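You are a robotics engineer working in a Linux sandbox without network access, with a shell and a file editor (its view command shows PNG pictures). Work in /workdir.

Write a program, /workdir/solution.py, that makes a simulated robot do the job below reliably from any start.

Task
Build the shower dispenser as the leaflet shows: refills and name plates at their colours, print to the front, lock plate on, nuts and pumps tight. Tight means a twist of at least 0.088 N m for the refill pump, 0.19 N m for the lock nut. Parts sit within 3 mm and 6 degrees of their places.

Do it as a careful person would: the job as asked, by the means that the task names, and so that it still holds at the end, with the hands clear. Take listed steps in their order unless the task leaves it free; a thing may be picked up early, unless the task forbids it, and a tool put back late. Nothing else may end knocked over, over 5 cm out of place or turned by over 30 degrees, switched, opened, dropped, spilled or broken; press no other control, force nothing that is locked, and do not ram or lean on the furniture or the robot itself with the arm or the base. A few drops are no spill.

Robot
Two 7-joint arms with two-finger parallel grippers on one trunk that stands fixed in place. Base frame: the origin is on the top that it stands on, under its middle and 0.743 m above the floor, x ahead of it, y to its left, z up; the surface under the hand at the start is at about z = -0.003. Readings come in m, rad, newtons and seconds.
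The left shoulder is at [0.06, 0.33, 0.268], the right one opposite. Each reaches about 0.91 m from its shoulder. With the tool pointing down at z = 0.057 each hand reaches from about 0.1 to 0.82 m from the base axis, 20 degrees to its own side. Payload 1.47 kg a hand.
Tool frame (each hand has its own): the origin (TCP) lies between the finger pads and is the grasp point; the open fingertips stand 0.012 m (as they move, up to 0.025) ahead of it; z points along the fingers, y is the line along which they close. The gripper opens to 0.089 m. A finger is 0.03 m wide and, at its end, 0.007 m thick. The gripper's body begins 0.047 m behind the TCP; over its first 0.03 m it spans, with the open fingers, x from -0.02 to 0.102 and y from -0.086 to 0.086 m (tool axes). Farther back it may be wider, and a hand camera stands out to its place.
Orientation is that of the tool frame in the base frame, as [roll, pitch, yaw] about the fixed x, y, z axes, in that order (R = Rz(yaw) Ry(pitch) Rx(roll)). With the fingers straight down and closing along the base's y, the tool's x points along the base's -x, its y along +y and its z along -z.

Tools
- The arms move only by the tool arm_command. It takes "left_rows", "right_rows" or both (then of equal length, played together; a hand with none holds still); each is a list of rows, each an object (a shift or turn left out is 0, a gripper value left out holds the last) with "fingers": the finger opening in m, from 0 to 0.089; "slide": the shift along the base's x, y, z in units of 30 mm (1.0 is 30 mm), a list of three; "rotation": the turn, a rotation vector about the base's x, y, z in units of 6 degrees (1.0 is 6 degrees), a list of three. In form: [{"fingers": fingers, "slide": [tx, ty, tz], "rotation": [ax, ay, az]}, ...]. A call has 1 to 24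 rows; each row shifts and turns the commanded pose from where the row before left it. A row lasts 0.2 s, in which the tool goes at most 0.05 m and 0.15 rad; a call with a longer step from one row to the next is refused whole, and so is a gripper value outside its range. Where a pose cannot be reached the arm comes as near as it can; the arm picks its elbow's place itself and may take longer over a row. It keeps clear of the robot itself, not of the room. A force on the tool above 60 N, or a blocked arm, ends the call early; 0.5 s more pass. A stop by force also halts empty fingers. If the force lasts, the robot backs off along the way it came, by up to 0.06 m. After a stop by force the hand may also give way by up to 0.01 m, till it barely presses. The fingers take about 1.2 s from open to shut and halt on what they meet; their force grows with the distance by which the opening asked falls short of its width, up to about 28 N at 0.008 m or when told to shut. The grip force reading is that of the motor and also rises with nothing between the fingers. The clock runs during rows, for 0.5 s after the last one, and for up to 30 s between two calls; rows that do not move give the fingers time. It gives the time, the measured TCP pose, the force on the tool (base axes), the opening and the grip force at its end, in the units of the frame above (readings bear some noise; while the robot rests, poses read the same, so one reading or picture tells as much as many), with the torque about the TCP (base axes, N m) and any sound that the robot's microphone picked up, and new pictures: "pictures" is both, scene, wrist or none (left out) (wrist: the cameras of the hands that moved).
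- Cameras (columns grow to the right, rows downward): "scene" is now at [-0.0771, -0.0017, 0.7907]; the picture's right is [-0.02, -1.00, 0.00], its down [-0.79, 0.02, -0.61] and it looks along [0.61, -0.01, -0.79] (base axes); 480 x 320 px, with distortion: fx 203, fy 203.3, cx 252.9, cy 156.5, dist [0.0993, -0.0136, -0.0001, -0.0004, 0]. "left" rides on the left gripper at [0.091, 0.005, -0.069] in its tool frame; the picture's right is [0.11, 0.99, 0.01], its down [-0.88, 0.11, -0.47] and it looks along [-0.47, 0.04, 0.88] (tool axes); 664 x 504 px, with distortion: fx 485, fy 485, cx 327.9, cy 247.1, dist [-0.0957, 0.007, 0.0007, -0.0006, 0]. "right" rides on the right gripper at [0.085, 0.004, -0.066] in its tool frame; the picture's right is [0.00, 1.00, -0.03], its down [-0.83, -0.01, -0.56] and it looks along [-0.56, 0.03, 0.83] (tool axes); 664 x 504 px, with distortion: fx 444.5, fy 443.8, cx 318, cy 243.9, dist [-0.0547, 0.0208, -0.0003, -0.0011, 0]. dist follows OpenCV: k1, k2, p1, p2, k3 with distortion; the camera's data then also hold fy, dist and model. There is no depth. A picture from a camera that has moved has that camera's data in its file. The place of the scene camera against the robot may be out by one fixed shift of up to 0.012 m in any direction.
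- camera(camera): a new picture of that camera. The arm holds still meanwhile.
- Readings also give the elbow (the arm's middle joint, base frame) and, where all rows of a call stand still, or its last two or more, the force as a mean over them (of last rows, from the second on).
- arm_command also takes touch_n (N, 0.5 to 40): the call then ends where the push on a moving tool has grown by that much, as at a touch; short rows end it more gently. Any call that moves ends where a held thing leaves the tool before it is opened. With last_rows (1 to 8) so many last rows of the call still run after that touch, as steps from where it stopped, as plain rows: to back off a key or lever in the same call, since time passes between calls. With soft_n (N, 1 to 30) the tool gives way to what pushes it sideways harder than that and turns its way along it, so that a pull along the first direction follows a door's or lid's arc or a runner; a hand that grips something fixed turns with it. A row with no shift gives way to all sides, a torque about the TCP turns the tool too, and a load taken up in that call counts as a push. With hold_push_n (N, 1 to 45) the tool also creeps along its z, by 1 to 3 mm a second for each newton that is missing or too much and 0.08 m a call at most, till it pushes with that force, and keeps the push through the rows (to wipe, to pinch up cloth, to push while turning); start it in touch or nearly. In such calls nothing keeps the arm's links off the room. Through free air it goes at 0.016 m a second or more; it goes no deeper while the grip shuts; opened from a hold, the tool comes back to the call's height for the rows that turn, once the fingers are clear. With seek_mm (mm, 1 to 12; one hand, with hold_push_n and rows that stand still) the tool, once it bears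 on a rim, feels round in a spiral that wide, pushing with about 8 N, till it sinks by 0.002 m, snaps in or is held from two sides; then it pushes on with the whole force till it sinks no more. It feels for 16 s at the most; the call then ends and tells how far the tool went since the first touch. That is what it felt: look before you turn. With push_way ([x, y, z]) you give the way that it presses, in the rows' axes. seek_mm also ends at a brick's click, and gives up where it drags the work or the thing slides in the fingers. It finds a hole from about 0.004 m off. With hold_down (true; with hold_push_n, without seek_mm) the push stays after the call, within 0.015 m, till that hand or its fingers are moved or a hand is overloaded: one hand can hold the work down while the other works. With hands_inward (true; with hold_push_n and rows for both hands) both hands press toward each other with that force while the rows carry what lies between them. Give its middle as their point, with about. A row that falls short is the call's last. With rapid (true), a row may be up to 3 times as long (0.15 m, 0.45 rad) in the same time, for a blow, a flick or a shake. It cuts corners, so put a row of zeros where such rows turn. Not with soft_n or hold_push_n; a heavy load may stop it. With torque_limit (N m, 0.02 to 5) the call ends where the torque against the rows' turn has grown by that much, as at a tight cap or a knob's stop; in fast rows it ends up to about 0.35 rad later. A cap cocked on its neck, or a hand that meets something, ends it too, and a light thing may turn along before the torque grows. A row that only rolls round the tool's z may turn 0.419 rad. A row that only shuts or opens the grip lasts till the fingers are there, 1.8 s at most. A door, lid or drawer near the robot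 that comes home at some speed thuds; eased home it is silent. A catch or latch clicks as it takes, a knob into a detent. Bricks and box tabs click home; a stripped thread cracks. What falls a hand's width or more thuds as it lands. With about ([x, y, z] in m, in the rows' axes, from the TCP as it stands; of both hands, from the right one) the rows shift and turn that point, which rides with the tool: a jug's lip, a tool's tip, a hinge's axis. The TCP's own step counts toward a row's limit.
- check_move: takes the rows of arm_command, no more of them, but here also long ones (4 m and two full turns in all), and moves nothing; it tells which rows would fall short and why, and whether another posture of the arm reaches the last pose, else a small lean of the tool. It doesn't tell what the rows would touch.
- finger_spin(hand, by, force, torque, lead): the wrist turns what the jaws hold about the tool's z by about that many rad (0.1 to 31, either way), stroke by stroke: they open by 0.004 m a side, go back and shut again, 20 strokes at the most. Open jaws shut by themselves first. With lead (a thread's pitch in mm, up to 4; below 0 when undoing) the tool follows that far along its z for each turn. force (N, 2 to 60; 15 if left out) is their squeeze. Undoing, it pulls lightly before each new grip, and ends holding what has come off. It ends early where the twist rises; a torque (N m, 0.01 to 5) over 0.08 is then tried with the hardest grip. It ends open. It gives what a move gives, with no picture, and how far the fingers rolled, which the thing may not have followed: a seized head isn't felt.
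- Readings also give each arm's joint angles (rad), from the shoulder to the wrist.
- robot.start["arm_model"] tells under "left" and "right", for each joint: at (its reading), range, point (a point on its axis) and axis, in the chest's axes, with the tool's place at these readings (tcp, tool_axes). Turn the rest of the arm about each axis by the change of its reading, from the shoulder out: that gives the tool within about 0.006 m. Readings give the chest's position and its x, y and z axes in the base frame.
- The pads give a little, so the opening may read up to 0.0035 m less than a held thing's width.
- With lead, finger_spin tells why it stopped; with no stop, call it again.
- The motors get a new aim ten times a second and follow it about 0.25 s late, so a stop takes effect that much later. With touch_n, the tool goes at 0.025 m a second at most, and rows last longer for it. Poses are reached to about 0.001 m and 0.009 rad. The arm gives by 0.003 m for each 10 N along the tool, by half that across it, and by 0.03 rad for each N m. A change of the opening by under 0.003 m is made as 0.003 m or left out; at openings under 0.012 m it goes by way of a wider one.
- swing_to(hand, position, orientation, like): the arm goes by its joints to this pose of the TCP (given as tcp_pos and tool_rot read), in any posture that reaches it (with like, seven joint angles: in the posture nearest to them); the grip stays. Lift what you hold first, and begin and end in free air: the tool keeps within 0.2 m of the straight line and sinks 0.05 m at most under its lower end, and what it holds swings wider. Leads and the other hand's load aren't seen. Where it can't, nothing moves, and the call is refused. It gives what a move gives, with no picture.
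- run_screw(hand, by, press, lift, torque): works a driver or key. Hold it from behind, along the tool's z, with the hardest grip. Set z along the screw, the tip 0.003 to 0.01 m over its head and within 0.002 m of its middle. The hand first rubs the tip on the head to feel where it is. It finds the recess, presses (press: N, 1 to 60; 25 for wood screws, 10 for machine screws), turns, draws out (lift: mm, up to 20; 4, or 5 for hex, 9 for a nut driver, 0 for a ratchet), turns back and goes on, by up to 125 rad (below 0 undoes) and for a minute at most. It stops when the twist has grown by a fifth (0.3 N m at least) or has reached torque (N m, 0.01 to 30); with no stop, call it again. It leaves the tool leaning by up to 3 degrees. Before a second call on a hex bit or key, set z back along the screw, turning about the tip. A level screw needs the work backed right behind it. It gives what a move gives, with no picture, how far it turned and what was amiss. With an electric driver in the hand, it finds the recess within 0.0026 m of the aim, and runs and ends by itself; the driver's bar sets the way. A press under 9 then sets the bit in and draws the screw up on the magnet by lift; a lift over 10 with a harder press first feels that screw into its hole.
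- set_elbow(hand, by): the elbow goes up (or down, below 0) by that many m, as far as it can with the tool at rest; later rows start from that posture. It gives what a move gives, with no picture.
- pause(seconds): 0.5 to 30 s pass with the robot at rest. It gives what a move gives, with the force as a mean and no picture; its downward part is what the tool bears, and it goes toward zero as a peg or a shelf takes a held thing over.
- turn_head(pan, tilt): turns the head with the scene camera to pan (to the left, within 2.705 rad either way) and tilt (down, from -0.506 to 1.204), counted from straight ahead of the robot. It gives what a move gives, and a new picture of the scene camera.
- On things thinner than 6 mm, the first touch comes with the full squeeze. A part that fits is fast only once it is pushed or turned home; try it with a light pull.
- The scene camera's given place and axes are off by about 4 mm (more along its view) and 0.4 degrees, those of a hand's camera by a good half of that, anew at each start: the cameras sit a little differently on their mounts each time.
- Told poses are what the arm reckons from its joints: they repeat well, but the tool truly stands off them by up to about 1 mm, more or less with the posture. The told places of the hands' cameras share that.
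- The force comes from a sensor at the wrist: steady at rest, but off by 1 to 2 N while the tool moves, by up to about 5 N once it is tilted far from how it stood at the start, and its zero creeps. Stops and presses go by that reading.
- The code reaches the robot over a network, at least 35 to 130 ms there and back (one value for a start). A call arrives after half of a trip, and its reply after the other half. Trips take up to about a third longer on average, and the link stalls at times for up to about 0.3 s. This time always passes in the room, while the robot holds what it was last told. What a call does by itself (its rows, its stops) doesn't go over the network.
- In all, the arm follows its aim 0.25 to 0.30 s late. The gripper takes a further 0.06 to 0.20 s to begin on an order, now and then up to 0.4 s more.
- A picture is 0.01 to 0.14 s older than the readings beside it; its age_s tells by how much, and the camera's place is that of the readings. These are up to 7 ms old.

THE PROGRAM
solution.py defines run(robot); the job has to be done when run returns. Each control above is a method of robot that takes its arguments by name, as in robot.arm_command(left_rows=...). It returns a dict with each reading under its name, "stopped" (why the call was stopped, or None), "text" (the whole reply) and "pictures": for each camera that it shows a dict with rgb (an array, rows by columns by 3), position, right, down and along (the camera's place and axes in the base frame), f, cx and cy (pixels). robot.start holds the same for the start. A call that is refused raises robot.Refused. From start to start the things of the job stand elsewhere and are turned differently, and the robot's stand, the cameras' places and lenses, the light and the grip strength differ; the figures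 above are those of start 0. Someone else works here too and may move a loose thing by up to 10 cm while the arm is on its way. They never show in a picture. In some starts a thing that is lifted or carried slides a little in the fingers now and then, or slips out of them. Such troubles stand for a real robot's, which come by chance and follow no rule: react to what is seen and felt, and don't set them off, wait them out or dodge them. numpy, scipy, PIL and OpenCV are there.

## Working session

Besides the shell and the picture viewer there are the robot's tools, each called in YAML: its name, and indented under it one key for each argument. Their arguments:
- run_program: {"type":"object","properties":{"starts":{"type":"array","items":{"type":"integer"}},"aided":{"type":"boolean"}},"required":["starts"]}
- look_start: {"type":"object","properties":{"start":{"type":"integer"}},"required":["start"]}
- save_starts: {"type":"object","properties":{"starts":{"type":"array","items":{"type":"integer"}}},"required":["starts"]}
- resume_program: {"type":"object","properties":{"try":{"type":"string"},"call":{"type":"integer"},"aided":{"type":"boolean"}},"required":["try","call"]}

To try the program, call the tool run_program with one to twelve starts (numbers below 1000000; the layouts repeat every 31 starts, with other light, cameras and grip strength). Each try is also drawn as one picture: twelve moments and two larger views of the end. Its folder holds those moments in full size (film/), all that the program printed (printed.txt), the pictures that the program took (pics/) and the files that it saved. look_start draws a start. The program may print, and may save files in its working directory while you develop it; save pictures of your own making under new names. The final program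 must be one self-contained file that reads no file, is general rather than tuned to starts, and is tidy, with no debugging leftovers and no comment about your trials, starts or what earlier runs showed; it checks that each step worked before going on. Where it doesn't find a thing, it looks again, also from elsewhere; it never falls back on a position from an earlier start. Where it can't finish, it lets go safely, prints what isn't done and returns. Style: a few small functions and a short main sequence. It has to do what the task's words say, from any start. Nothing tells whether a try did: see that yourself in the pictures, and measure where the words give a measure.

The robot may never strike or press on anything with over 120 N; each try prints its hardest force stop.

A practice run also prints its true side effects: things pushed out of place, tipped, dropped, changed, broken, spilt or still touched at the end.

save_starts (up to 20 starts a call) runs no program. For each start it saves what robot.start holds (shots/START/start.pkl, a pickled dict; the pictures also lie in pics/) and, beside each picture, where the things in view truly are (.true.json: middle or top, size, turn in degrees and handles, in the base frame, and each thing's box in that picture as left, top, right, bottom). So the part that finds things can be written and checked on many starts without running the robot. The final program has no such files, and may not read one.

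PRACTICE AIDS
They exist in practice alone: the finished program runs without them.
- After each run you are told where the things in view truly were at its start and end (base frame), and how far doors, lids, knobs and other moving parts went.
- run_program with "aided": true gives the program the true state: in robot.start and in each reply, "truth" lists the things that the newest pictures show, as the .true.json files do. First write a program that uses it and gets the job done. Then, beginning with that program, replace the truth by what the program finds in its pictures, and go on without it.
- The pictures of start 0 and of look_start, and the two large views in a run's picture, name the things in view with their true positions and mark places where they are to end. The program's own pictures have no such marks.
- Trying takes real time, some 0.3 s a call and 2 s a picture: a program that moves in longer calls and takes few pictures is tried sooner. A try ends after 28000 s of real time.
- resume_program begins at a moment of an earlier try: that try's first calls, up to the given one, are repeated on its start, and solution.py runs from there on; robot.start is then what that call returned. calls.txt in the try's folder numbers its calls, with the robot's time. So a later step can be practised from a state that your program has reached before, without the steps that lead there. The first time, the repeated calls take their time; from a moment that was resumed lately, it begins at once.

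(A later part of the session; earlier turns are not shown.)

```bash
cd /workdir && ls && wc -l src/*.py && cat build.sh && cat dev/lg.sh && cat dev/drop.sh && cat dev/tail.py
```

```text
build.sh
dev
pics
runs
shots
solution.py
src
start0
stats.py
  141 src/a_geometry.py
   58 src/b_parts.py
  320 src/c_vision.py
  139 src/d_arms.py
  199 src/e_bench.py
  457 src/f_handling.py
  131 src/g_job.py
 1445 total
#!/bin/sh
cd /workdir; cat src/*.py > solution.py; [ "$1" = final ] || cat dev/tail.py >> solution.py; python3 -m py_compile solution.py && wc -l solution.py; rm -rf __pycache__
#!/bin/sh
awk -v a=$2 -v b=$3 '$1>=a && $1<=b' /workdir/runs/$(echo $1 | sed 's/_/_start/')/log.txt | sed -e 's/<run//g; s/; the commanded pose.*//; s/<fetch<install//; s/<install//; s/<do_step//; s/stopped in row \([0-9]*\) ([a-z]* hand): /STOP\1 /; s/the force on the tool changed.*/touch/; s/the torque grew.*/torque/; s/it sank and bears.*/sank/; s/np.float64//g; s/  */ /g; s/\[ /[/g' | cut -c1-${4:-170}
#!/bin/sh
# drop.sh refill nameplate lockplate nut pump  (edits the present solution.py)
sed -i "s/^_DROP = {}/_DROP = {'refill': $1, 'name plate': $2, 'lock plate': $3, 'nut': $4, 'pump': $5}/" /workdir/solution.py


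# ---- development only
import pickle as _pk, sys as _sys, time as _time, traceback as _tb, base64 as _b64
np.set_printoptions(precision=1, suppress=True, linewidth=200)
_L = open('log.txt', 'w'); _S = dict(n=0, clock=0, fits=[], views=[])
def _who(k=2):
    names = []; f = _sys._getframe(k)
    while f and len(names) < 3:
        if f.f_code.co_name not in ('rows', 'push', 'settle', '<listcomp>', 'g', 'persist', '<genexpr>', 'best', 'seat_part', 'fitted', 'install', 'do_step', 'fetch'): names.append(f.f_code.co_name)
        f = f.f_back
    return '<'.join(names)
def _log(*a): print(_S['n'], '%.0f' % _S['clock'], *a, file=_L, flush=True)
_print = print
def print(*a, **k):
    if 'file' not in k: _log('##', *a); a = (_S['n'],) + tuple(str(x)[:170] for x in a)
    _print(*a, **k)
def _ang(P): return np.degrees([heading(P[:, 0]), np.arccos(min(1, abs(P[2, 2])))])
class _Spy:
    def __init__(s, r): s.r = r; s.Refused = r.Refused; s.start = r.start
    def __getattr__(s, name):
        def g(**k):
            _S['n'] += 1
            try: r = getattr(s.r, name)(**k)
            except s.Refused as e: _log('REFUSED', name, k, e); raise
            if 'clock' in r: _S['clock'] = r['clock']
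            h = k.get('hand') or ('left' if 'left_rows' in k else 'right' if 'right_rows' in k else None)
            if h: _log(' ', _who(3), h[0], np.multiply(r[h + '_tcp_pos'], 1000), 'y%.1f' % np.degrees(r[h + '_tool_rot'][2]), 'F', r[h + '_force'], 'T', r[h + '_ft_torque'][2], 'w%.1f' % (r[h + '_width'] * 1000), np.array(r[h + '_joint angles']) if name in ('swing_to', 'set_elbow') else '', (r['stopped'] or '')[:130])
            extra = [x for x in r['text'].split('\n') if x and not x.startswith(('left', 'right', 'chest', 'head', 'clock', 'stopped', 'pic', 'truth'))]
            if extra and name != 'camera': _log('   TEXT', str(extra)[:300])
            if name == 'camera' and 'truth' in r: _S['truth'] = r['truth']
            return r
        return g
def _wrap(name, after):
    f = globals()[name]
    def g(*a, **k):
        t = _time.process_time(); r = f(*a, **k); _S['dt'] = _time.process_time() - t; after(r, *a, **k); return r
    globals()[name] = g
_T = lambda t: t and (t.kind, t.pose.copy(), t.size, t.colour)
_vinit = View.__init__
def _vi(s, picture, arm):
    _vinit(s, picture, arm); s.n = _S['n']
    _pk.dump((s.n, {k: v for k, v in picture.items() if k != 'rgb'}, cv2.imencode('.png', picture['rgb'])[1], arm.name, arm.pose, arm.width, _S.get('truth')), _V); _V.flush()
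View.__init__ = _vi
_V = open('views.pkl', 'wb'); _F = open('fits.pkl', 'wb')
def _ref(r, thing, views, others=(), *a, **k):
    k = dict(zip(("sigma", "slack", "pivot"), a), **k)
    _pk.dump((_S['n'], _who(3), _T(thing), [(v.n, v.arm.mount_error, v.arm.grey) for v in views], list(map(_T, others)), k, _T(r[0]), r[1]), _F); _F.flush()
    r[0].note = ('FIT', _who(3), thing, '%.2f' % r[1], r[0].place, _ang(r[0].pose), 'd', r[0].place - thing.place, np.degrees(turn_between(thing.pose, r[0].pose)))
    if _sys._getframe(2).f_code.co_name not in ('<genexpr>', 'settle', 'fitted'): _log(*r[0].note)
_wrap('best', lambda r, f: hasattr(r[0], 'note') and not (_sys._getframe(2).f_code.co_name == 'settle' and 'detect' in r[0].note[1]) and _log(*r[0].note))
_sinit = Setback.__init__
Setback.__init__ = lambda s, *a: (_sinit(s, *a), _log('SETBACK', _who(2), *a))[0]
_wrap('refine', _ref)
_wrap('fit_edges', lambda r, *a: len(r[0]) > 6 and _log('CALFIT %.2f' % r[1]))
_wrap('calibrate', lambda r, b, arm, v: _log('CAL', arm.name, b.stand.place, _ang(b.stand.pose), '%.4f' % b.stand.size, arm.mount_error[:3, 3], np.degrees(turn_between(frame(), arm.mount_error)), 'dt%.0f' % _S['dt']))
_wrap('choose_relay', lambda p, *a: _log('RELAY', p and ((p.mate.pose @ p.seat)[:3, 3], _ang(p.seat)), 'dt%.1f' % _S['dt']))
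_pick = pick
def g(b, p): _plan(p, b); return _pick(b, p)
pick = g
_plan = (lambda p, *a: _log('PLAN', p and (p.arm.name, str(p.part), _ang(p.grasp), [(np.round(jaw_room(a[0], p, P), 1), '%.1f' % p.arm.wrist(P @ p.grasp)) for P in (p.part.pose, p.mate.pose @ p.seat)]), 'dt%.1f' % _S['dt']))
_wrap('find_parts', lambda r, b: _log('SURVEY', [str(t) for t in b.loose], 'dt%.0f' % _S['dt']))
_wrap('find_seated', lambda r, b, j: _log('SEATED', j.part, r is not None))
_wrap('make_room', lambda p, *a: _log('ROOM', p and (str(p.part), (p.mate.pose @ p.seat)[:3, 3], _ang(p.seat)), 'dt%.1f' % _S['dt']))
def _done(r, b, job, *k):
    _log('DONE' if job.part in b.mounted else 'DEFER', job.part); _save(b)
def _save(b):
    _pk.dump((_S['n'], [(a.mount_error, a.grey) for a in b.arms], _T(b.stand), _T(b.leaflet), [_T(m) for m in b.mounted if m not in b.wanted], list(map(_T, b.loose)), list(map(_T, b.fixtures)), b.pump_turn, b.in_doubt), _C); _C.flush()
_C = open('states.pkl', 'wb')
_wrap('install', _done)
_wrap('free_hands', lambda r, b: (_log('FREED'), _save(b)))
_wrap('find_parts', lambda r, b: _save(b))
_DROP = {}
_fetch = fetch
def g(b, job, may):
    p = _fetch(b, job, may); k = job.part.kind
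    rng = _S.setdefault('rng', np.random.default_rng(int(b.stand.place[0]) // 5 + 100 * len(_DROP)))
    left = sum(w.kind == k for w in b.wanted)
    if p and _DROP.get(k) and job.part is not _S.get('dropped') and rng.random() < _DROP[k] / left:
        _DROP[k] -= 1; a = p.arm; _S['dropped'] = job.part; d = (job.mate.pose @ job.seat - a.pose)[:3, 3] * [1, 1, 0]
        b.travel(a, frame(*d * rng.random()) @ a.aim @ frame(rz=rng.normal() * 0.3))
        v = unit(d) * rng.random() * 0.8; a.aim = frame(*v * 90) @ a.aim; _log('DEVDROP', job.part)
        a.rows([{'slide': list(v), 'fingers': (a.width + 10) / 1000}] * 3); a.grip(0)
    return p
fetch = g
_RESUME = None
if _RESUME:
    _st = _pk.loads(_b64.b64decode(_RESUME)); _S['n'] = _st[0]; _steps = leaflet_steps; _survey = survey
    def get_bearings(b):
        for a, c in zip(b.arms, _st[1]): a.mount_error, a.grey = c
        b.stand, b.leaflet = Thing(*_st[2]), Thing(*_st[3]); _S['b'] = b
        if len(_st) > 6: b.fixtures, b.pump_turn, b.in_doubt = [Thing(*t) for t in _st[6]], _st[7], _st[8]
        return dict(zip(BAYS, TAGS))
    def leaflet_steps(stand, tags):
        steps = _steps(stand, tags)
        for job in sum(steps, []):
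            for m in _st[4]:
                if m[0] == job.part.kind and norm((m[1] - job.mate.pose @ job.seat)[:3, 3]) < 9: job.part.pose = m[1]; _S['b'].mounted.append(job.part)
        return steps
    def survey(b):
        b.wanted = [p for p in b.wanted if p not in b.mounted]; _survey(b)
_run = run
def run(robot):
    try: _run(_Spy(robot))
    except Exception: _print(_tb.format_exc()[-900:])
    print('clock', _S['clock'], 'cpu %.0f' % _time.process_time())
```

```bash
cd /workdir && cat src/a_geometry.py src/b_parts.py
```

```text
"""Builds the shower dispenser: refills, name plates, lock plate, nuts, pumps.

Lengths are in mm and poses are 4x4 matrices in the base frame. A part's own
frame has z up and its front towards -y.
"""
from collections import namedtuple
from contextlib import suppress
from dataclasses import dataclass, replace
from itertools import islice, permutations, product

import cv2
import numpy as np
from numpy import pi
from numpy.linalg import inv, norm
from scipy.spatial.transform import Rotation

# ---------------------------------------------------------------- geometry

UP = np.array([0.0, 0.0, 1.0])

# An upright prism: middle, half sizes, height range, corner radius, rim radius.
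Solid = namedtuple('Solid', 'x y hx hy z0 z1 r fillet hole', defaults=(0, 0, False))


def rod(x, r, z0, z1, fillet=0, hole=False):
    return Solid(x, 0, r, r, z0, z1, r, fillet, hole)


def frame(x=0, y=0, z=0, rx=0, ry=0, rz=0):
    pose = np.eye(4)
    pose[:3, :3] = cv2.Rodrigues(np.array([rx, ry, rz], float))[0]
    pose[:3, 3] = x, y, z
    return pose


def apply(pose, points):
    return np.asarray(points) @ pose[:3, :3].T + pose[:3, 3]


def unit(v):
    return v / np.maximum(norm(v, axis=-1, keepdims=True), 1e-12)


def wrap(angle):
    return (angle + pi) % (2 * pi) - pi


def heading(v):
    return np.arctan2(v[1], v[0])


def turns(count):
    return np.arange(count) * 2 * pi / count


def turn_between(a, b):
    return Rotation.from_matrix(b[:3, :3] @ a[:3, :3].T).as_rotvec()


def solid_distance(s, points):
    a = np.abs(points[..., 0] - s.x) - (s.hx - s.r)
    b = np.abs(points[..., 1] - s.y) - (s.hy - s.r)
    side = np.hypot(np.maximum(a, 0), np.maximum(b, 0)) + np.minimum(np.maximum(a, b), 0) - s.r
    end = np.maximum(s.z0 - points[..., 2], points[..., 2] - s.z1)
    return np.hypot(np.maximum(side, 0), np.maximum(end, 0)) + np.minimum(np.maximum(side, end), 0)


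def hidden(shape, points, eye):
    """Which of the points the shape hides from the eye."""
    result = np.zeros(len(points), bool)
    rays = eye - points + 1e-6
    for s in shape:
        if not s.hole:
            box = np.array([[s.x - s.hx, s.y - s.hy, s.z0], [s.x + s.hx, s.y + s.hy, s.z1]])
            cuts = (box[:, None] - points) / rays
            enter, leave = np.maximum(cuts.min(0).max(1), 0), np.minimum(cuts.max(0).min(1), 1)
            k = np.flatnonzero(enter < leave)
            inside = points[k] + rays[k] * np.linspace(enter[k], leave[k], 7)[1:-1, :, None]
            result[k] |= (solid_distance(s, inside) < -0.2 - 0.45 * s.fillet).any(0)
    return result


CORNERS = np.array([[1, 1, 0], [-1, 1, 0], [-1, -1, 0], [1, -1, 0]])


def spread(length, gap):
    count = int(np.ceil(length / gap))
    return (np.arange(count) + 0.5) / max(count, 1)


def ring(s, gap):
    """All round a solid: the middle of the nearest corner's arc, and the way out from there."""
    corners = CORNERS * [s.hx - s.r, s.hy - s.r, 0] + [s.x, s.y, 0]
    steps = []
    for q, (a, b) in enumerate(zip(corners, np.roll(corners, -1, 0))):
        steps += [(a, q + t) for t in spread(s.r * 2, gap)]
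        steps += [(a + (b - a) * t, q + 1) for t in spread(norm(b - a), gap)]
    core, quarter = map(np.array, zip(*steps))
    return core, np.stack([np.cos(quarter * pi / 2), np.sin(quarter * pi / 2), 0 * quarter], 1)


def surface(s):
    """Points all over a solid."""
    core, out = ring(s, 3)
    rim, middle = core + out * s.r, np.array([s.x, s.y, 0])
    walls = [rim + UP * z for z in np.linspace(s.z0, s.z1, 2 + int((s.z1 - s.z0) / 12))]
    return np.vstack(walls + [middle + (rim - middle)[::3] * t + UP * s.z1 for t in spread(s.hy, 15)])


def rim_edges(s, eye, gap):
    """Points and tangents of a solid's upper and lower rim as the eye sees them."""
    core, out = ring(s, gap)
    along = np.cross(UP, out)
    rims = (s.z1, 1), (s.z0, -1)
    for z, up in [rims[int(eye[2] < s.z0)]] if s.hole else rims:
        points = core + out * (s.r - s.fillet) + UP * (z - up * s.fillet)
        normal = unit(np.cross(along, points - eye))
        normal *= np.sign(np.sum(normal * (out + up * UP), 1))[:, None]
        keep = (s.fillet < 1.5) | (normal[:, 2] * up > -0.1) & (np.sum(normal * out, 1) > -0.1)
        yield (points + normal * s.fillet)[keep], along[keep]


def side_edges(s, eye, gap):
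    """Points and tangents of a solid's upright edges as the eye sees them."""
    height = s.z1 - s.z0 - 2 * s.fillet
    line = np.outer(s.z0 + s.fillet + height * spread(height, gap), UP)
    for corner in CORNERS:
        core = corner * [s.hx - s.r, s.hy - s.r, 0] + [s.x, s.y, 0]
        side = unit(np.cross(UP, core - eye))
        side *= np.sign(side @ corner)
        if not s.hole and (s.r < 1.5 or (side * corner >= 0).all()):
            yield line + core + side * s.r, 0 * line + UP


def outline(shape, eye, gap, edges=(rim_edges, side_edges)):
    pieces = [piece for s in shape for kind in edges for piece in kind(s, eye, gap)]
    points, tangents = map(np.vstack, zip(*pieces))
    seen = ~hidden(shape, points, eye)
    return points[seen], tangents[seen]


# ---------------------------------------------------------------- the parts, at nominal size

BAYS, POSTS = (-56, 0, 56), (-97.4, 97.4)
DECK, SLOT_Y, SLOT_TOP, POCKET_TOP, POST_TOP, STUD_TOP = 13, -53.6, 25.3, 32.8, 112.1, 133
NUT_SEAT, PUMP_SEAT = POST_TOP + 5, 107.3
SHAPES = {
    'stand': [Solid(0, -13.9, 110.8, 53.9, 3.3, DECK, 2, 2)]
    + [Solid(x, 0, 26.3, 26.3, DECK, POCKET_TOP) for x in BAYS]
    + [Solid(x, 0, 23.4, 23.4, DECK, POCKET_TOP, hole=True) for x in BAYS]
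    + [Solid(x, SLOT_Y, 25.15, 6, DECK, SLOT_TOP) for x in BAYS]
    + [Solid(x, SLOT_Y, 22.15, 2.95, DECK, SLOT_TOP, hole=True) for x in BAYS]
    + [rod(x, 6.73, DECK, POST_TOP) for x in POSTS]
    + [rod(x, 3.95, POST_TOP, STUD_TOP, 1) for x in POSTS],
    'refill': [Solid(0, 0, 22.6, 22.6, 0, 98.3, 5.5, 5.5), rod(0, 11.7, 98.3, 117.1),
               rod(0, 7.6, 50, 117.1, hole=True)],
    'name plate': [Solid(0, 0, 21.4, 2.2, 0, 30.9, 0.3, 0.3)],
    'lock plate': [Solid(0, 0, 110.4, 19.6, 0, 4.7)]
    + [rod(x, 13.15, 0, 4.7, hole=True) for x in BAYS]
    + [rod(x, 4.25, 0, 4.7, hole=True) for x in POSTS],
    'nut': [rod(0, 13, 4.6, 14.4), rod(0, 7.5, 0, 4.6), rod(0, 4.6, 0, 14.4, hole=True)],
    'pump': [rod(0, 15.2, 0, 16.6, 0.7), rod(0, 10.6, 30.3, 39.8, 0.5), rod(0, 3.9, 16.6, 30.3),
             rod(0, 2.5, -50, 0), Solid(0, -13.6, 2.7, 9.7, 32.7, 38.5, 2.6, 2.6)],
    'name plate holder': [Solid(0, 0, 26, 6, -2, 11)],
    'pump holder': [rod(0, 10.8, -54, -1)],
    'rails': [Solid(x, 0, 6, 28, -12, 0) for x in (-59, 59)],
    'leaflet': [Solid(0, 146, 210, 146, 0, 3)],
}
SURFACES = {kind: np.vstack([surface(s) for s in shape if not s.hole]) for kind, shape in SHAPES.items()}
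# Hue, its tolerance, and the least saturation.
COLOURS = {'orange': (24, 13, 0.45), 'purple': (276, 35, 0.22), 'teal': (179, 24, 0.28), 'brass': (40, 13, 0.4)}
TAGS = ('orange', 'purple', 'teal')
# The heights of the lines of print on a part's front.
PRINT = {'refill': (31, 42.3, 58.5, 84.6), 'name plate': (20.6,)}
# How often a shape repeats in a full turn.
SYMMETRY = {'refill': 4, 'name plate': 2, 'lock plate': 2, 'nut': 24}
# The height above the table at which a part is laid out; the ways and the heights at which it may rest after a fall.
LAID_OUT = {'refill': 3.5, 'lock plate': 15.5, 'pump': 56, 'name plate': 3, 'nut': 3}
LYING = {kind: frame(z=SHAPES[kind][0].hy, rx=-pi / 2) for kind in ('refill', 'name plate', 'nut')}
LYING['pump'] = frame(z=18.3, rx=-pi / 2 - 0.21)
FALLEN = {kind: [frame(), rest] for kind, rest in LYING.items()} | {
    'lock plate': [frame()], 'pump': [LYING['pump'] @ frame(rz=roll) for roll in (-2, 2)]}
LANDINGS = {'refill': (2, DECK, POCKET_TOP), 'name plate': (2, DECK, SLOT_TOP + 3), 'lock plate': (2, DECK, STUD_TOP - 2),
            'nut': (2, DECK, NUT_SEAT), 'pump': (2, DECK)}
# How a part is held: the tool's yaws and pitches against it; the height of the fingertips and the
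# width there while it stands; the same, and the gap under the fingers, while it lies; the heights
# above its seat at which it enters and is let go; and how far it has to go straight up to be free.
Hold = namedtuple('Hold', 'yaws pitches standing lying entry release rise')
HOLDS = {
    'refill': Hold(turns(4), (0, 0.2, -0.2), (66, 45.2), (50, 45.2, 12.5), 20, 0, 125),
    'name plate': Hold(turns(2) - pi / 2, (0, 0.1, -0.1, 0.25, -0.25), (19, 43), (2, 43, 0.7), 12.5, 6.5, 30),
    'lock plate': Hold(turns(2), (0,), (-7, 39.2), None, 21, 8, 35),
    'nut': Hold(turns(24), (0, 0.2, -0.2, -0.5, -0.9), (2, 26), (1, 26, 0.7), 16, 7, 30),
    'pump': Hold(np.add.outer(turns(2) - pi / 2, [0, -0.25, 0.25]).ravel(), (0,), (21, 21.2), (-4, 30.4, 0.7), 13, 6.7, 70),
}
# For turning a part: the height of the fingertips, the opening that clears it all round, and the twist (N m) that is tight.
Thread = namedtuple('Thread', 'tips opening twist')
THREADS = {'nut': Thread(3, 32, 0.19), 'pump': Thread(27, 49, 0.088)}
PUMP_TURNS = 3 * pi, 5 * pi  # the least and the most that a pump turns on its thread
```

```bash
cd /workdir && cat src/c_vision.py
```

```text
@dataclass(eq=False)
class Thing:
    kind: str
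    pose: np.ndarray
    size: float = 1.0
    colour: str = None
    added: tuple = ()  # further solids, at their true size

    @property
    def shape(self):
        return [Solid(*np.multiply(s[:8], self.size), s.hole) for s in SHAPES[self.kind]] + list(self.added)

    @property
    def place(self):
        return self.pose[:3, 3]

    @property
    def upright(self):
        return self.pose[2, 2] > 0.7

    @property
    def inverted(self):
        return self.pose[2, 2] < -0.7

    @property
    def flip(self):
        return frame(z=self.shape[0].z1, ry=pi)

    def __str__(self):
        return f'{self.colour or ""} {self.kind}'.strip()

    def at(self, pose):
        return replace(self, pose=pose)

    def point(self, *points):
        """Points given in the part's nominal measures, in the base frame."""
        return apply(self.pose, np.multiply(points, self.size))

    def turned(self, yaw):
        return self.at(frame(*self.place, rz=yaw) @ frame(*-self.place) @ self.pose)

    def flipped(self):
        return self.at(self.pose @ self.flip)

    def holders(self):
        """What may hide its foot while it stands on its tray."""
        kind = f'{self.kind} holder'
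        return [Thing(kind, self.pose, self.size)] if kind in SHAPES and self.upright else []

    def surface(self):
        return apply(self.pose, SURFACES[self.kind] * self.size)

    def core(self):
        """Some points well inside its main body."""
        s = SHAPES[self.kind][0]
        return self.point(*(np.vstack([CORNERS, CORNERS * [0, 1, 0]]) * [0.55 * s.hx, 0.55 * s.hy, 0] + [s.x, s.y, (s.z0 + s.z1) / 2]))

    def distance(self, points):
        points = apply(inv(self.pose), points)
        outside = np.min([solid_distance(s, points) for s in self.shape if not s.hole], 0)
        return np.max([outside] + [-solid_distance(s, points) for s in self.shape if s.hole], 0)

    def overlaps(self, others):
        inside = 0.6 * self.surface() + 0.4 * self.core().mean(0)
        return any(other.distance(inside).min() < -1 for other in others)


def clearance(shape, poses, things):
    """How near the shape comes to any of the things, in any of these poses (20 at most)."""
    points = np.vstack([np.empty((0, 3))] + [thing.surface() for thing in things])
    reach = np.max([[abs(s.x) + s.hx, abs(s.y) + s.hy, s.z1] for s in shape], 0) + 20
    points = np.vstack([apply(inv(pose), points) for pose in poses])
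    near = points[(np.abs(points[:, :2]) < reach[:2]).all(1) & (points[:, 2] < reach[2])]
    return min(solid_distance(s, near).min(initial=20) for s in shape)


# ---------------------------------------------------------------- seeing

FAIR_FIT, CLOSE_FIT, GOOD_FIT = 0.45, 0.55, 0.65


class Setback(Exception):
    """A step did not go as planned."""


def fingertip(width):
    return np.sqrt(55 ** 2 - (width / 2 - 9) ** 2) - 30


def sample(image, pixels):
    grid = pixels.astype(np.float32).reshape(len(pixels), -1, 2)
    return cv2.remap(image, grid, None, cv2.INTER_LINEAR).reshape(pixels.shape[:-1] + image.shape[2:])


def edge_direction(image):
    """The edges of a picture as complex numbers with twice their angle (from its rows' axis to its columns')."""
    flat = np.sqrt(image + 20)
    twice = -np.sum((cv2.Sobel(flat, -1, 0, 1) + 1j * cv2.Sobel(flat, -1, 1, 0)) ** 2, 2)
    real, imag, power = (cv2.GaussianBlur(m, (0, 0), 0.8) for m in (twice.real, twice.imag, np.abs(twice)))
    return (real + 1j * imag) / (power + 12)


class View:
    """One picture of a hand camera."""

    def __init__(self, picture, arm):
        self.lens, self.arm = picture, arm
        self.tool, width = arm.pose, arm.width
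        axes = np.transpose([picture['right'], picture['down'], picture['along']])
        self.told = frame(*np.multiply(picture['position'], 1000), *Rotation.from_matrix(axes).as_rotvec())
        self.tone = cv2.GaussianBlur(picture['rgb'].astype(np.float32), (0, 0), 0.8)
        self.edges = edge_direction(self.tone)
        self.grain = np.median(norm(np.diff(np.sqrt(cv2.blur(self.tone, (1, 5)) + 20), axis=1), axis=2)) + 0.01
        self.clear = np.pad(np.ones(np.subtract(self.tone.shape[:2], 10), np.float32), 5)
        for side in (-1, 1):
            for x, out, back in ((16, 8, -1.5), (9, 14, 8)):
                box = product((-x, x), side * (width / 2 + np.array([-0.3, out])), fingertip(width) - np.array([back, 60]))
                self.blank(apply(self.tool, list(box)))

    def blank(self, points):
        """From now on, what lies behind these points counts as hidden."""
        cv2.fillConvexPoly(self.clear, cv2.convexHull(self.pixels(points).astype(np.int32)), 0)

    @property
    def pose(self):
        return self.told @ self.arm.mount_error

    def project(self, points):
        """Pixels of points given in the camera's axes."""
        x, y = np.moveaxis(np.clip(points[..., :2] / np.maximum(points[..., 2:], 1), -1.3, 1.3), -1, 0)
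        k1, k2, p1, p2, k3 = self.lens['dist']
        r = x * x + y * y
        gain = 1 + r * (k1 + r * (k2 + r * k3))
        u = x * gain + 2 * p1 * x * y + p2 * (r + 2 * x * x)
        v = y * gain + p1 * (r + 2 * y * y) + 2 * p2 * x * y
        return np.stack([self.lens['f'] * u + self.lens['cx'], self.lens['fy'] * v + self.lens['cy']], -1)

    def pixels(self, points):
        return self.project(apply(inv(self.pose), points))

    def sees(self, points, others=()):
        if not len(points):
            return np.zeros(0, bool)
        seen = sample(self.clear, self.pixels(points)) > 0.9
        for other in others:
            back = inv(other.pose)
            seen &= ~hidden(other.shape, apply(back, points), apply(back, self.pose[:3, 3]))
        return seen

    def colours(self, points):
        return sample(self.tone, self.pixels(points))

    def likeness(self, points, colour):
        """How much (0 to 1) the picture has that colour at the points."""
        hue, tolerance, saturation = COLOURS[colour]
        rgb = (self.colours(points) / self.arm.grey).astype(np.float32)
        hsv = cv2.cvtColor(rgb.reshape(-1, 1, 3), cv2.COLOR_RGB2HSV).reshape(rgb.shape)
        return np.clip(2.5 - 2.5 * np.abs(hsv[..., 0] - hue) / tolerance, 0, 1) * np.clip(3 * hsv[..., 1] / saturation - 2, 0, 1)

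    def best_shift(self, pixels, normals, reach):
        """The shift that lays an outline best on the picture's edges."""
        edges, span = np.pad(self.edges, reach), 2 * reach + 1
        score = sum((edges[v:v + span, u:u + span] * complex(*normal) ** 2).real
                    for (u, v), normal in zip(np.round(pixels).astype(int), normals))
        shifts = np.mgrid[-reach:reach + 1, -reach:reach + 1][::-1]
        score *= 1 - 0.1 * np.sum(shifts ** 2, 0) / (reach ** 2 + 1)
        return shifts.reshape(2, -1)[:, score.argmax()]

    def nearest_edges(self, pixels, normals, reach):
        """Distance along each normal to the likeliest edge, and its strength (0 to 1)."""
        steps = np.arange(-reach - 1, reach + 1.01, 0.5)
        lines = pixels[:, None] + normals[:, None] * steps[:, None]
        along = (normals[:, ::-1] * [1, -1])[:, None]
        profile = np.sqrt(sum(sample(self.tone, lines + k * along) for k in (-2, -1, 0, 1, 2)) / 5 + 20)
        slope = norm(profile[:, 2:] - profile[:, :-2], axis=2)
        before, here, after = slope[:, :-2], slope[:, 1:-1], slope[:, 2:]
        score = ((here > before) & (here >= after)) * np.sqrt(here) * np.exp(-(steps[2:-2] / reach) ** 2)
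        offset = steps[2:-2] + 0.25 * (after - before) / np.maximum(2 * here - before - after, 1e-6)
        top = np.arange(len(score)), score.argmax(1)
        strength = (score[top] > 0) * np.clip(here[top] / self.grain / 3 - 0.7, 0, 1)
        return np.where(strength > 0, offset[top], 0), strength


def fit_edges(thing, views, others, in_camera, sigma, slack):
    """Fits the parameters x of in_camera(x, view), the thing's pose in each camera, to the pictures' edges.

    The thing may be up to slack mm from where x = 0 puts it.
    Returns x and the share of the thing's outline that lies on an edge."""
    x, share = np.zeros(len(sigma)), 0
    for leeway, reach in ((1, 6), (1, 5), (0.5, 4), (0.3, 3), (0, 3), (0, 2), (0, 2)):
        misses, slopes, strengths = [], [], []
        for view in views:
            pose = in_camera(x * sigma, view)
            mm = norm(pose[:3, 3]) / view.lens['f']
            points, tangents = outline(thing.shape, inv(pose)[:3, 3], 4 * mm)
            seen = view.sees(apply(view.pose @ pose, points), others)
            if seen.any():
                points, tangents = points[seen], tangents[seen]
                pixels = view.project(apply(pose, points))
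                normals = unit(view.project(apply(pose, points + tangents / 10)) - pixels)[:, ::-1] * [1, -1]
                shift = view.best_shift(pixels, normals, int(leeway * slack / mm))
                miss, strength = view.nearest_edges(pixels + shift, normals, reach)
                nudged = [view.project(apply(in_camera((x + dx) * sigma, view), points)) for dx in np.eye(len(x)) / 100]
                slopes.append(100 * np.sum((nudged - pixels) * normals, 2).T)
                misses.append(miss + normals @ shift)
                strengths.append(strength)
        if not misses:
            return x * sigma, 0
        miss, slope, strength = map(np.concatenate, (misses, slopes, strengths))
        step = 0 * x
        for tolerance in reach * np.array([4, 1, 0.6, 0.4, 0.4, 0.4]):
            weight = 0.3 * strength / (1 + ((miss - slope @ step) / tolerance) ** 2) ** 2
            step = np.linalg.solve(slope.T @ (slope * weight[:, None]) + np.eye(len(x)), slope.T @ (weight * miss) - x)
        x = x + step
        share = np.sum(strength * (np.abs(miss - slope @ step) < 1.2)) / (len(miss) + 8)
    return x * sigma, share


def refine(thing, views, others=(), sigma=(3, 3, 1, 0, 0, 0.05), slack=5, pivot=None):
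    """The thing where the pictures show it, and how well it fits there. It is moved in the pivot's axes."""
    pivot = frame(*thing.place) if pivot is None else pivot

    def moved(x):
        return pivot @ frame(*x) @ inv(pivot) @ thing.pose

    x, share = fit_edges(thing, views, others, lambda x, view: inv(view.pose) @ moved(x), np.array(sigma), slack)
    seen = thing.at(moved(x))
    return seen, share * min(1, 2 * tint(seen, views, others)) if thing.colour else share


def best(fits):
    return max(fits, key=lambda fit: fit[1], default=(None, 0))


def settle(thing, views, others, yaws=(0,), slack=5):
    """Like refine, for a thing that may lean. It is taken to lean only where that fits clearly better."""
    fits = [(*refine(thing.turned(yaw), views, others, sigma=(3, 3, 3, lean, lean, 0.1), slack=slack), lean)
            for yaw, lean in product(yaws, (0, 0.15))]
    return best((seen, fit - lean / 2) for seen, fit, lean in fits)


def confirm(seen, fit, least=FAIR_FIT):
    if fit < least:
        raise Setback(f'the {seen} is not where it was expected')
    return seen.pose


def consensus(views, grid, measure):
    """The mean of measure(view, grid) over the views that see each point."""
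    seen = [cv2.erode(sample(view.clear, view.pixels(grid)), None) for view in views]
    return sum(part * measure(view, grid) for view, part in zip(views, seen)) / (sum(seen) + 0.5)


def match(maps, points, weights, yaws, cell):
    """The mean of weight * map at the points, for each turn and shift of the points."""
    spots = points @ [1, 1j, 0] / cell
    margin = int(np.abs(spots).max()) + 2
    padded = {id(m): np.pad(m, margin) for m in {id(m): m for m in maps}.values()}
    rows, columns = maps[0].shape
    scores = np.zeros((len(yaws), rows, columns), np.float32)
    for score, turn in zip(scores, np.exp(1j * yaws)):
        for level, spot, weight in zip(maps, spots * turn, weights(turn)):
            i, j = margin + round(spot.real), margin + round(spot.imag)
            score += (padded[id(level)][i:i + rows, j:j + columns] * weight.item()).real
    return scores / len(points)


def search(thing, views, low, high, cell, yaws):
    """Likely poses, best first, of a thing that rests as given, anywhere between two corners."""
    grid = np.moveaxis(np.mgrid[low[0]:high[0]:cell, low[1]:high[1]:cell, 0:1][..., 0], 0, -1)
    gap = 1.5 + max(s.hx + s.hy for s in thing.shape) / 15
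    points, tangents = outline(thing.shape, apply(inv(thing.pose), [1, 2, 1e4]), gap)
    points, tangents = apply(thing.pose, points), tangents @ thing.pose[:3, :3].T @ [1, 1j, 0]
    points, tangents = points[np.abs(tangents) > 0.8], tangents[np.abs(tangents) > 0.8]
    heights = np.round(points[:, 2] / 3) * 3
    levels = {z: consensus(views, grid + UP * z, lambda view, at: edge_direction(view.colours(at)))
              for z in set(heights)}
    scores = match([levels[z] for z in heights], points, lambda turn: (tangents * turn).conj() ** 2, yaws, cell)
    if thing.colour:
        core = thing.core()
        within, above = (consensus(views, grid + UP * z, lambda view, at: view.likeness(at, thing.colour))
                         for z in (core[:, 2].mean(), heights.max() + 8))
        around = cv2.blur(within, (int(3 * np.ptp(points[:, :2]) / cell),) * 2)
        alone = within * (1 - thing.upright * above ** 2) * (1 - around) ** 2
        scores *= match([alone] * len(core), core, lambda turn: np.ones(len(core)), yaws, cell)
    score, yaw = scores.max(0), yaws[scores.argmax(0)]
    while True:
        top = np.unravel_index(score.argmax(), score.shape)
        yield thing.at(frame(*grid[top], rz=yaw[top]) @ thing.pose)
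        score[norm(grid - grid[top], axis=2) < 15] = -1


def tint(thing, views, others):
    """How much of the thing shows its own colour."""
    core = thing.core()
    likeness = np.concatenate([view.likeness(core, thing.colour)[view.sees(core, others)] for view in views])
    return (likeness.sum() + 0.5) / (len(likeness) + 1)


def lettering(thing, view, others):
    """By how much the lines of print on the thing's front are lighter than the gaps between them."""
    if thing.kind not in PRINT:
        return 0
    front = -SHAPES[thing.kind][0].hy
    rows = [thing.point(*product(range(-13, 14), [front], np.add(PRINT[thing.kind], up))) for up in (-5, 0, 5)]
    seen = np.all([view.sees(row, others + [thing]) for row in rows], 0)
    below, line, above = (np.log(view.colours(row) + 10).mean(1) for row in rows)
    return np.mean(seen * np.clip(line - np.maximum(below, above), 0, 0.2))


def read_tags(stand, views):
    """The colour of each bay."""
    def likeness(x, colour):
        tag = stand.point(*product(range(x - 15, x + 16, 5), [SLOT_Y - 6.4], (17.5, 19, 20.5)))
        return max(np.mean(view.likeness(tag, colour) * view.sees(tag, [stand])) for view in views)

    score, order = max((sum(map(likeness, BAYS, order)), order) for order in permutations(TAGS))
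    if score < 1.2:
        raise Setback('the colour tags of the stand cannot be read')
    return dict(zip(BAYS, order))
```

```bash
cd /workdir && cat src/d_arms.py src/e_bench.py
```

```text
# ---------------------------------------------------------------- the arms

WIDE_OPEN, WRIST_RANGE = 89, 2.6
# An arm keeps its wrist within these distances of its shoulder, and turns outwards by no more than this.
NEAREST, FARTHEST, OUTWARDS = 225, 641, 0.22
UPPER_ARM, FOREARM = 298, 351


def down(yaw, pitch=0):
    """The tool pointing down, with its camera on the side yaw and its body leaning that way by pitch."""
    return frame(rz=yaw) @ frame(ry=pitch) @ frame(rx=pi)


def hand_shape(width):
    """Boxes round the hand, in the tool frame: fingers, links, body, cable, camera, wrist."""
    w, t = width / 2, fingertip(width)
    finger = [(15, 7, t - 45, t), (8, 13, t - 45, t - 8), (8, 24, t - 66, t - 36), (8, 38, t - 80, t - 50), (8, 53, t - 92, t - 62)]
    return [Solid(0, side * (w + thick / 2), hx, thick / 2, z0, z1) for hx, thick, z0, z1 in finger for side in (-1, 1)] + [
        Solid(0, 0, 24, 53, -120, -47), Solid(-28, 0, 28, 16, -120, -83),
        Solid(91, 0, 21, 25, -120, -59), Solid(0, 0, 45, 53, -290, -120)]


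HAND_CORNERS = np.array([(s.x + x, y, s.z1) for s in hand_shape(0)[-4:] for x in (-s.hx, s.hx) for y in (-s.hy, s.hy)])


class Dropped(Setback):
    """The hand has lost its load."""


class NoWay(Setback):
    """The robot has refused a move."""


class Arm:
    def __init__(self, robot, name, side):
        self.robot, self.name, self.side = robot, name, side
        self.shoulder = np.array([60, 330 * side, 268])
        self.home = frame(285, 370 * side, 560) @ down(0.8 * side)
        self.mount_error, self.grey = np.eye(4), np.ones(3)
        self.load = self.picked_at = None  # what it holds (in the tool frame), and where that came from
        self.read(robot.start)
        self.aim = self.pose

    def read(self, reply):
        place, angles, width, torque = (reply[f'{self.name}_{key}'] for key in ('tcp_pos', 'tool_rot', 'width', 'ft_torque'))
        self.pose = frame(*np.multiply(place, 1000), *Rotation.from_euler('xyz', angles).as_rotvec())
        self.width, self.twist = 1000 * width, torque[2]

    def call(self, control, **arguments):
        try:
            reply = getattr(self.robot, control)(**arguments)
        except self.robot.Refused as refusal:
            self.aim = self.pose
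            raise NoWay(refusal) from None
        self.read(reply)
        if reply['stopped']:
            self.aim = self.pose
        if 'left the tool' in (reply['stopped'] or '') or self.load and self.width < 15:
            lost, self.load = self.load or 'part', None
            raise Dropped(f'the {lost} slipped out of the fingers')
        return reply['stopped']

    def rows(self, rows, **options):
        for first in range(0, len(rows), 24):
            if stopped := self.call('arm_command', **{f'{self.name}_rows': rows[first:first + 24]}, **options):
                return stopped

    def push(self, *poses, **options):
        """Goes through the poses in straight lines. Tells what stopped it, if anything did."""
        rows = []
        for a, b in zip((self.aim,) + poses, poses):
            shift, turn = (b - a)[:3, 3] / 30, np.degrees(turn_between(a, b)) / 6
            count = int(max(norm(shift), norm(turn)) + 0.999)
            rows += [{'slide': list(shift / count), 'rotation': list(turn / count)} for _ in range(count)]
        self.aim = poses[-1]
        return self.rows(rows, **options)

    def move(self, *poses, **options):
        """Goes through free air, and makes up for what it falls short."""
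        for way, tolerance in ((poses, 1.6), (poses[-1:], 5)):
            if stopped := self.push(*way, **options):
                raise Setback(stopped)
            if norm((self.pose - self.aim)[:3, 3]) < tolerance:
                return
            self.aim = self.pose
        raise Setback(f'the {self.name} arm fell short')

    def roll(self, angle, rate, **options):
        count = int(np.ceil(abs(angle) / rate))
        self.aim = self.aim @ frame(rz=-angle)
        return self.rows([{'rotation': [0, 0, np.degrees(angle / count) / 6]} for _ in range(count)], **options)

    def grip(self, width):
        if abs(width - self.width) > 1:
            self.rows([{'fingers': width / 1000}])

    def swing(self, pose):
        posture = [-self.side * self.bearing(pose), 0.2, 0, 1.8, 0, 1, self.side * np.clip(self.wrist(pose), -3, 3)]
        angles = Rotation.from_matrix(pose[:3, :3]).as_euler('xyz')
        self.aim = pose
        if stopped := self.call('swing_to', hand=self.name, position=list(pose[:3, 3] / 1000),
                                orientation=list(angles), like=posture):
            raise Setback(stopped)
        if pose[2, 2] > -0.95:
            self.call('set_elbow', hand=self.name, by=0.1)

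    def picture(self):
        self.call('pause', seconds=0.5)
        return View(self.robot.camera(camera=self.name)['pictures'][self.name], self)

    def bearing(self, pose):
        return heading(apply(pose, -247 * UP) - self.shoulder)

    def wrist(self, pose):
        """The angle of the last joint, counter-clockwise from above."""
        return wrap(heading(pose[:, 1]) + pi / 2 - self.bearing(pose))

    def wrist_place(self, pose):
        return apply(pose, [*76 * unit(apply(inv(pose), self.shoulder)[:2]), -247])

    def stretch(self, pose):
        return norm(self.wrist_place(pose) - self.shoulder)

    def passes(self, pose, thing):
        """Whether the arm, with its elbow up, keeps clear of the thing."""
        wrist, stretch = self.wrist_place(pose), self.stretch(pose)
        way = unit(wrist - self.shoulder)
        rise = np.arccos(min(1, (UPPER_ARM ** 2 - FOREARM ** 2 + stretch ** 2) / (2 * stretch * UPPER_ARM)))
        elbow = self.shoulder + UPPER_ARM * (np.cos(rise) * way + np.sin(rise) * unit(UP - way * way[2]))
        return thing.distance(elbow) > 88 and thing.distance(np.linspace(elbow, [self.shoulder, wrist], 12)).min() > 55

    def within_reach(self, pose, margin=0):
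        for _ in range(6):
            outwards = (apply(pose, -247 * UP) - self.shoulder)[:2]
            excess = max(0, self.stretch(pose) + margin - FARTHEST) + min(0, norm(outwards) - NEAREST)
            pose = frame(*-excess * unit(outwards)) @ pose
        return pose


# ---------------------------------------------------------------- the bench

FREE_AIR, OVERVIEW, SLIDING = 195, 340, (3, 3, 0, 0, 0, 0.05)
AREA = (230, -560), (780, 560)


class Bench:
    """What is known to be on the table, and the arms' ways above it."""

    def __init__(self, robot):
        self.right, self.left = self.arms = Arm(robot, 'right', -1), Arm(robot, 'left', 1)
        self.stand = self.leaflet = None
        self.wanted, self.loose, self.mounted, self.fixtures, self.overview = [], [], [], [], []
        self.in_doubt = False  # whether things may have changed unseen
        self.missed = []  # tool poses at which a part could not be taken
        self.mirages = []  # places at which a closer look showed no part
        self.pump_turn = 0.0  # from catching on its thread to tight

    @property
    def table(self):
        return self.stand.place[2]

    def others(self, *but):
        return [thing for thing in [self.stand, self.leaflet] + self.loose + self.mounted if thing and thing not in but]

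    def safe_height(self, pose, load):
        """From this height on, the tool and its load can turn and travel freely."""
        hanging = pose[2, 3] - apply(pose, load.surface())[:, 2].min() if load else 0
        height = FREE_AIR + max(hanging, 25)
        while self.leaflet and self.leaflet.distance([*pose[:2, 3], height + 50]) < 135:
            height += 5
        return height

    def way_up(self, arm, pose, load):
        climb = max(0, self.safe_height(pose, load) - pose[2, 3])
        return [arm.within_reach(frame(z=z) @ pose) for z in np.linspace(0, climb, int(np.ceil(climb / 30)) + 1)]

    def waypoint(self, arm, pose):
        """A pose near the given one that is easy to swing from and to."""
        plumb = arm.within_reach(frame(*pose[:3, 3]) @ down(heading(pose[:, 1]) + pi / 2), margin=40)
        return arm.within_reach(self.way_up(arm, plumb, arm.load)[-1], margin=25)

    def fly(self, arm, goal):
        """Takes the tool to the goal, or as near above it as is safe."""
        height = max(self.safe_height(pose, arm.load) for pose in (arm.aim, goal))
        start, end = (arm.within_reach(frame(z=max(0, height - pose[2, 3])) @ pose, margin=15) for pose in (arm.aim, goal))
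        arm.move(*self.way_up(arm, arm.aim, arm.load)[1:], start)
        try:
            arm.swing(end)
        except NoWay:
            arm.move(self.waypoint(arm, start))
            arm.swing(arm.home)
            arm.swing(self.waypoint(arm, end))
            arm.move(end)
        arm.move(self.way_up(arm, goal, arm.load)[-1])

    def park(self, arm):
        if norm((arm.pose - arm.home)[:2, 3]) > 30:
            self.fly(arm, arm.home)

    def travel(self, arm, goal):
        self.park(self.left if arm is self.right else self.right)
        self.fly(arm, goal)

    def descend(self, arm, goal):
        arm.move(*self.way_up(arm, goal, arm.load)[::-1], touch_n=5)

    def look(self, arm, point, yaw, pitch=0, height=FREE_AIR):
        """A picture of the point from the side yaw."""
        pose = frame(*point[:2], height, rz=yaw) @ frame(x=130 + 300 * pitch) @ down(0, pitch)
        while arm.side * arm.bearing(pose) > OUTWARDS:
            pose = frame(y=-5 * arm.side) @ pose
        self.travel(arm, arm.within_reach(pose, margin=20))
        arm.grip(WIDE_OPEN)
        return arm.picture()

    def look_from_front(self, arm, point, turn):
        return self.look(arm, point, heading(-self.stand.pose[:, 1]) + turn, height=260)

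    def look_over(self, arm, y):
        return [self.look(arm, (480, y), yaw, height=OVERVIEW) for yaw in (pi / 2, 0, -pi / 2)]

    def move_stand(self, pose):
        shift = pose @ inv(self.stand.pose)
        for thing in [self.stand] + self.mounted:
            thing.pose = shift @ thing.pose

    def assembly(self):
        """The stand and what is mounted on it, as one thing."""
        places = [apply(inv(self.stand.pose), part.place) for part in self.mounted]
        return replace(self.stand, added=[s._replace(x=s.x + x, y=s.y + y, z0=s.z0 + z, z1=s.z1 + z)
                                          for part, (x, y, z) in zip(self.mounted, places) for s in part.shape])

    def sight_stand(self, views):
        self.move_stand(confirm(*refine(self.assembly(), views, self.loose, sigma=SLIDING)))


def find_stand(stand, views):
    found = islice(search(stand.at(frame(z=stand.place[2])), views, (250, -330), (780, 330), 3, turns(90)), 4)
    return best(refine(guess.at(guess.pose @ flip), views, sigma=SLIDING, slack=8)
                for guess in found for flip in (frame(), frame(y=-28, rz=pi), frame(rz=pi)))[0]


def calibrate(bench, arm, views):
    """Measures the stand from several sides, and with it the mount and the colour cast of the arm's camera."""
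    stand, front = bench.stand, heading(-bench.stand.pose[:, 1])
    for yaw, pitch in ((0, 0.35), (0.8, -0.35), (pi / 2, 0), (pi, 0.35), (pi + 0.8, -0.35), (-pi / 2, 0)):
        with suppress(Setback):
            views = views + [bench.look(arm, stand.place, front + yaw, pitch)]

    def in_camera(x, view):
        return inv(view.pose @ frame(*x[5:])) @ stand.pose @ frame(*x[:3], rz=x[3]) @ np.diag([1 + x[4]] * 3 + [1])

    for _ in range(3):
        x, fit = fit_edges(stand, views, (), in_camera, np.array([5, 5, 5, 0.05, 0.03, 3, 3, 5] + [0.005] * 3), 10)
        stand = Thing('stand', stand.pose @ frame(*x[:3], rz=x[3]), stand.size * (1 + x[4]))
        arm.mount_error = arm.mount_error @ frame(*x[5:])
    if fit < GOOD_FIT:
        arm.mount_error = np.eye(4)
        raise Setback('the pictures of the stand do not agree')
    deck = stand.point(*product((-100, -95, 95, 100), [-40], [DECK]))
    greys = np.vstack([view.colours(deck)[view.sees(deck)] for view in views])
    arm.grey = np.median(greys / greys.mean(1, keepdims=True), 0)
    bench.stand = stand
    return views


def get_bearings(bench):
    """Finds the stand and the leaflet, and tells the colour of each bay."""
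    for arm in bench.left, bench.right:
        views = bench.look_over(arm, 0)
        bench.stand = find_stand(bench.stand or Thing('stand', frame(z=-4)), views)
        if not bench.leaflet:
            views += [bench.look(arm, (330, 0), yaw, height=OVERVIEW) for yaw in (-0.6, 0.6)]
            leaflet = Thing('leaflet', frame(z=bench.table, rx=np.radians(65)))
            bench.leaflet = next(search(leaflet, views, (50, -350), (450, 350), 4, np.arange(0.8, 2.4, 0.03)))
        views = calibrate(bench, arm, views)
    return read_tags(bench.stand, views)


def guesses(bench, part, rest, height):
    """The likeliest free places in the overview for a part that rests so."""
    resting = part.at(frame(z=bench.table + (height + rest[2, 3]) * part.size - rest[2, 3]) @ rest)
    period = 2 * pi / (SYMMETRY.get(part.kind, 1) if resting.upright else 1)
    yaws = np.arange(0, period, 5 / norm(resting.surface()[:, :2], axis=1).max())
    on_stand = height > DECK and height != LAID_OUT[part.kind]
    found = search(resting, bench.overview, *(bench.stand.place + [[-140], [140]] if on_stand else AREA), 2, yaws)
    return islice((guess for guess in islice(found, 40) if not guess.overlaps(bench.others())), 6)


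def detect(bench, part, rests, heights, least):
    """Adds the part to the loose things, if the overview shows it. Tells whether it does."""
    fits = [settle(guess, bench.overview, bench.others() + guess.holders())
            for rest, height in product(rests, heights) for guess in guesses(bench, part, rest, height)]
    found, fit = best((seen, fit - 0.1 * sum(norm(seen.place - place) < 15 for place in bench.mirages))
                      for seen, fit in fits if not seen.overlaps(bench.others()))
    if fit > least:
        bench.loose.append(found)
    return fit > least


def survey(bench):
    """Looks over the whole table, and finds the stand again."""
    bench.overview = bench.look_over(bench.right, -240) + bench.look_over(bench.left, 240)
    stand, fit = refine(bench.assembly(), bench.overview, sigma=SLIDING)
    if fit < CLOSE_FIT:
        stand = find_stand(bench.assembly(), bench.overview + bench.look_over(bench.left, 0))
    bench.move_stand(stand.pose)


def fixtures_under(parts):
    """What the laid-out parts rest in or on. The rails under the lock plate run across the row of pumps."""
    row = [part.place for part in parts if part.kind == 'pump']
    return [holder for part in parts for holder in part.holders()] + [
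        Thing('rails', frame(*part.place, rz=heading(row[1] - row[0])), part.size)
        for part in parts if part.kind == 'lock plate' and len(row) > 1]


def find_parts(bench):
    """Finds the loose parts in the overview; those that are not as they were laid out, from more sides and in any position."""
    bench.loose = []
    missing = [part for kind, height in LAID_OUT.items() for part in bench.wanted
               if part.kind == kind and part not in bench.mounted and not detect(bench, part, [frame()], [height], GOOD_FIT)]
    bench.fixtures = bench.fixtures or fixtures_under(bench.loose)
    if missing:
        bench.overview += bench.look_over(bench.left, 0)
    for part in missing:
        if not detect(bench, part, FALLEN[part.kind], LANDINGS[part.kind], CLOSE_FIT):
            detect(bench, part, [frame()], [LAID_OUT[part.kind]], FAIR_FIT)


def free_spots(bench):
    """Places on the table, the plainest first."""
    grid = np.moveaxis(np.mgrid[320:680:4, -360:360:4, 0:1][..., 0], 0, -1) + UP * bench.table
    edges = np.abs(consensus(bench.overview, grid, lambda view, at: edge_direction(view.colours(at))))
    clutter = cv2.blur(edges ** 2, (19, 19))[9:-9:6, 9:-9:6].ravel()
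    return [Thing('table', frame(*spot)) for spot in grid[9:-9:6, 9:-9:6].reshape(-1, 3)[clutter.argsort()[:40]]]
```

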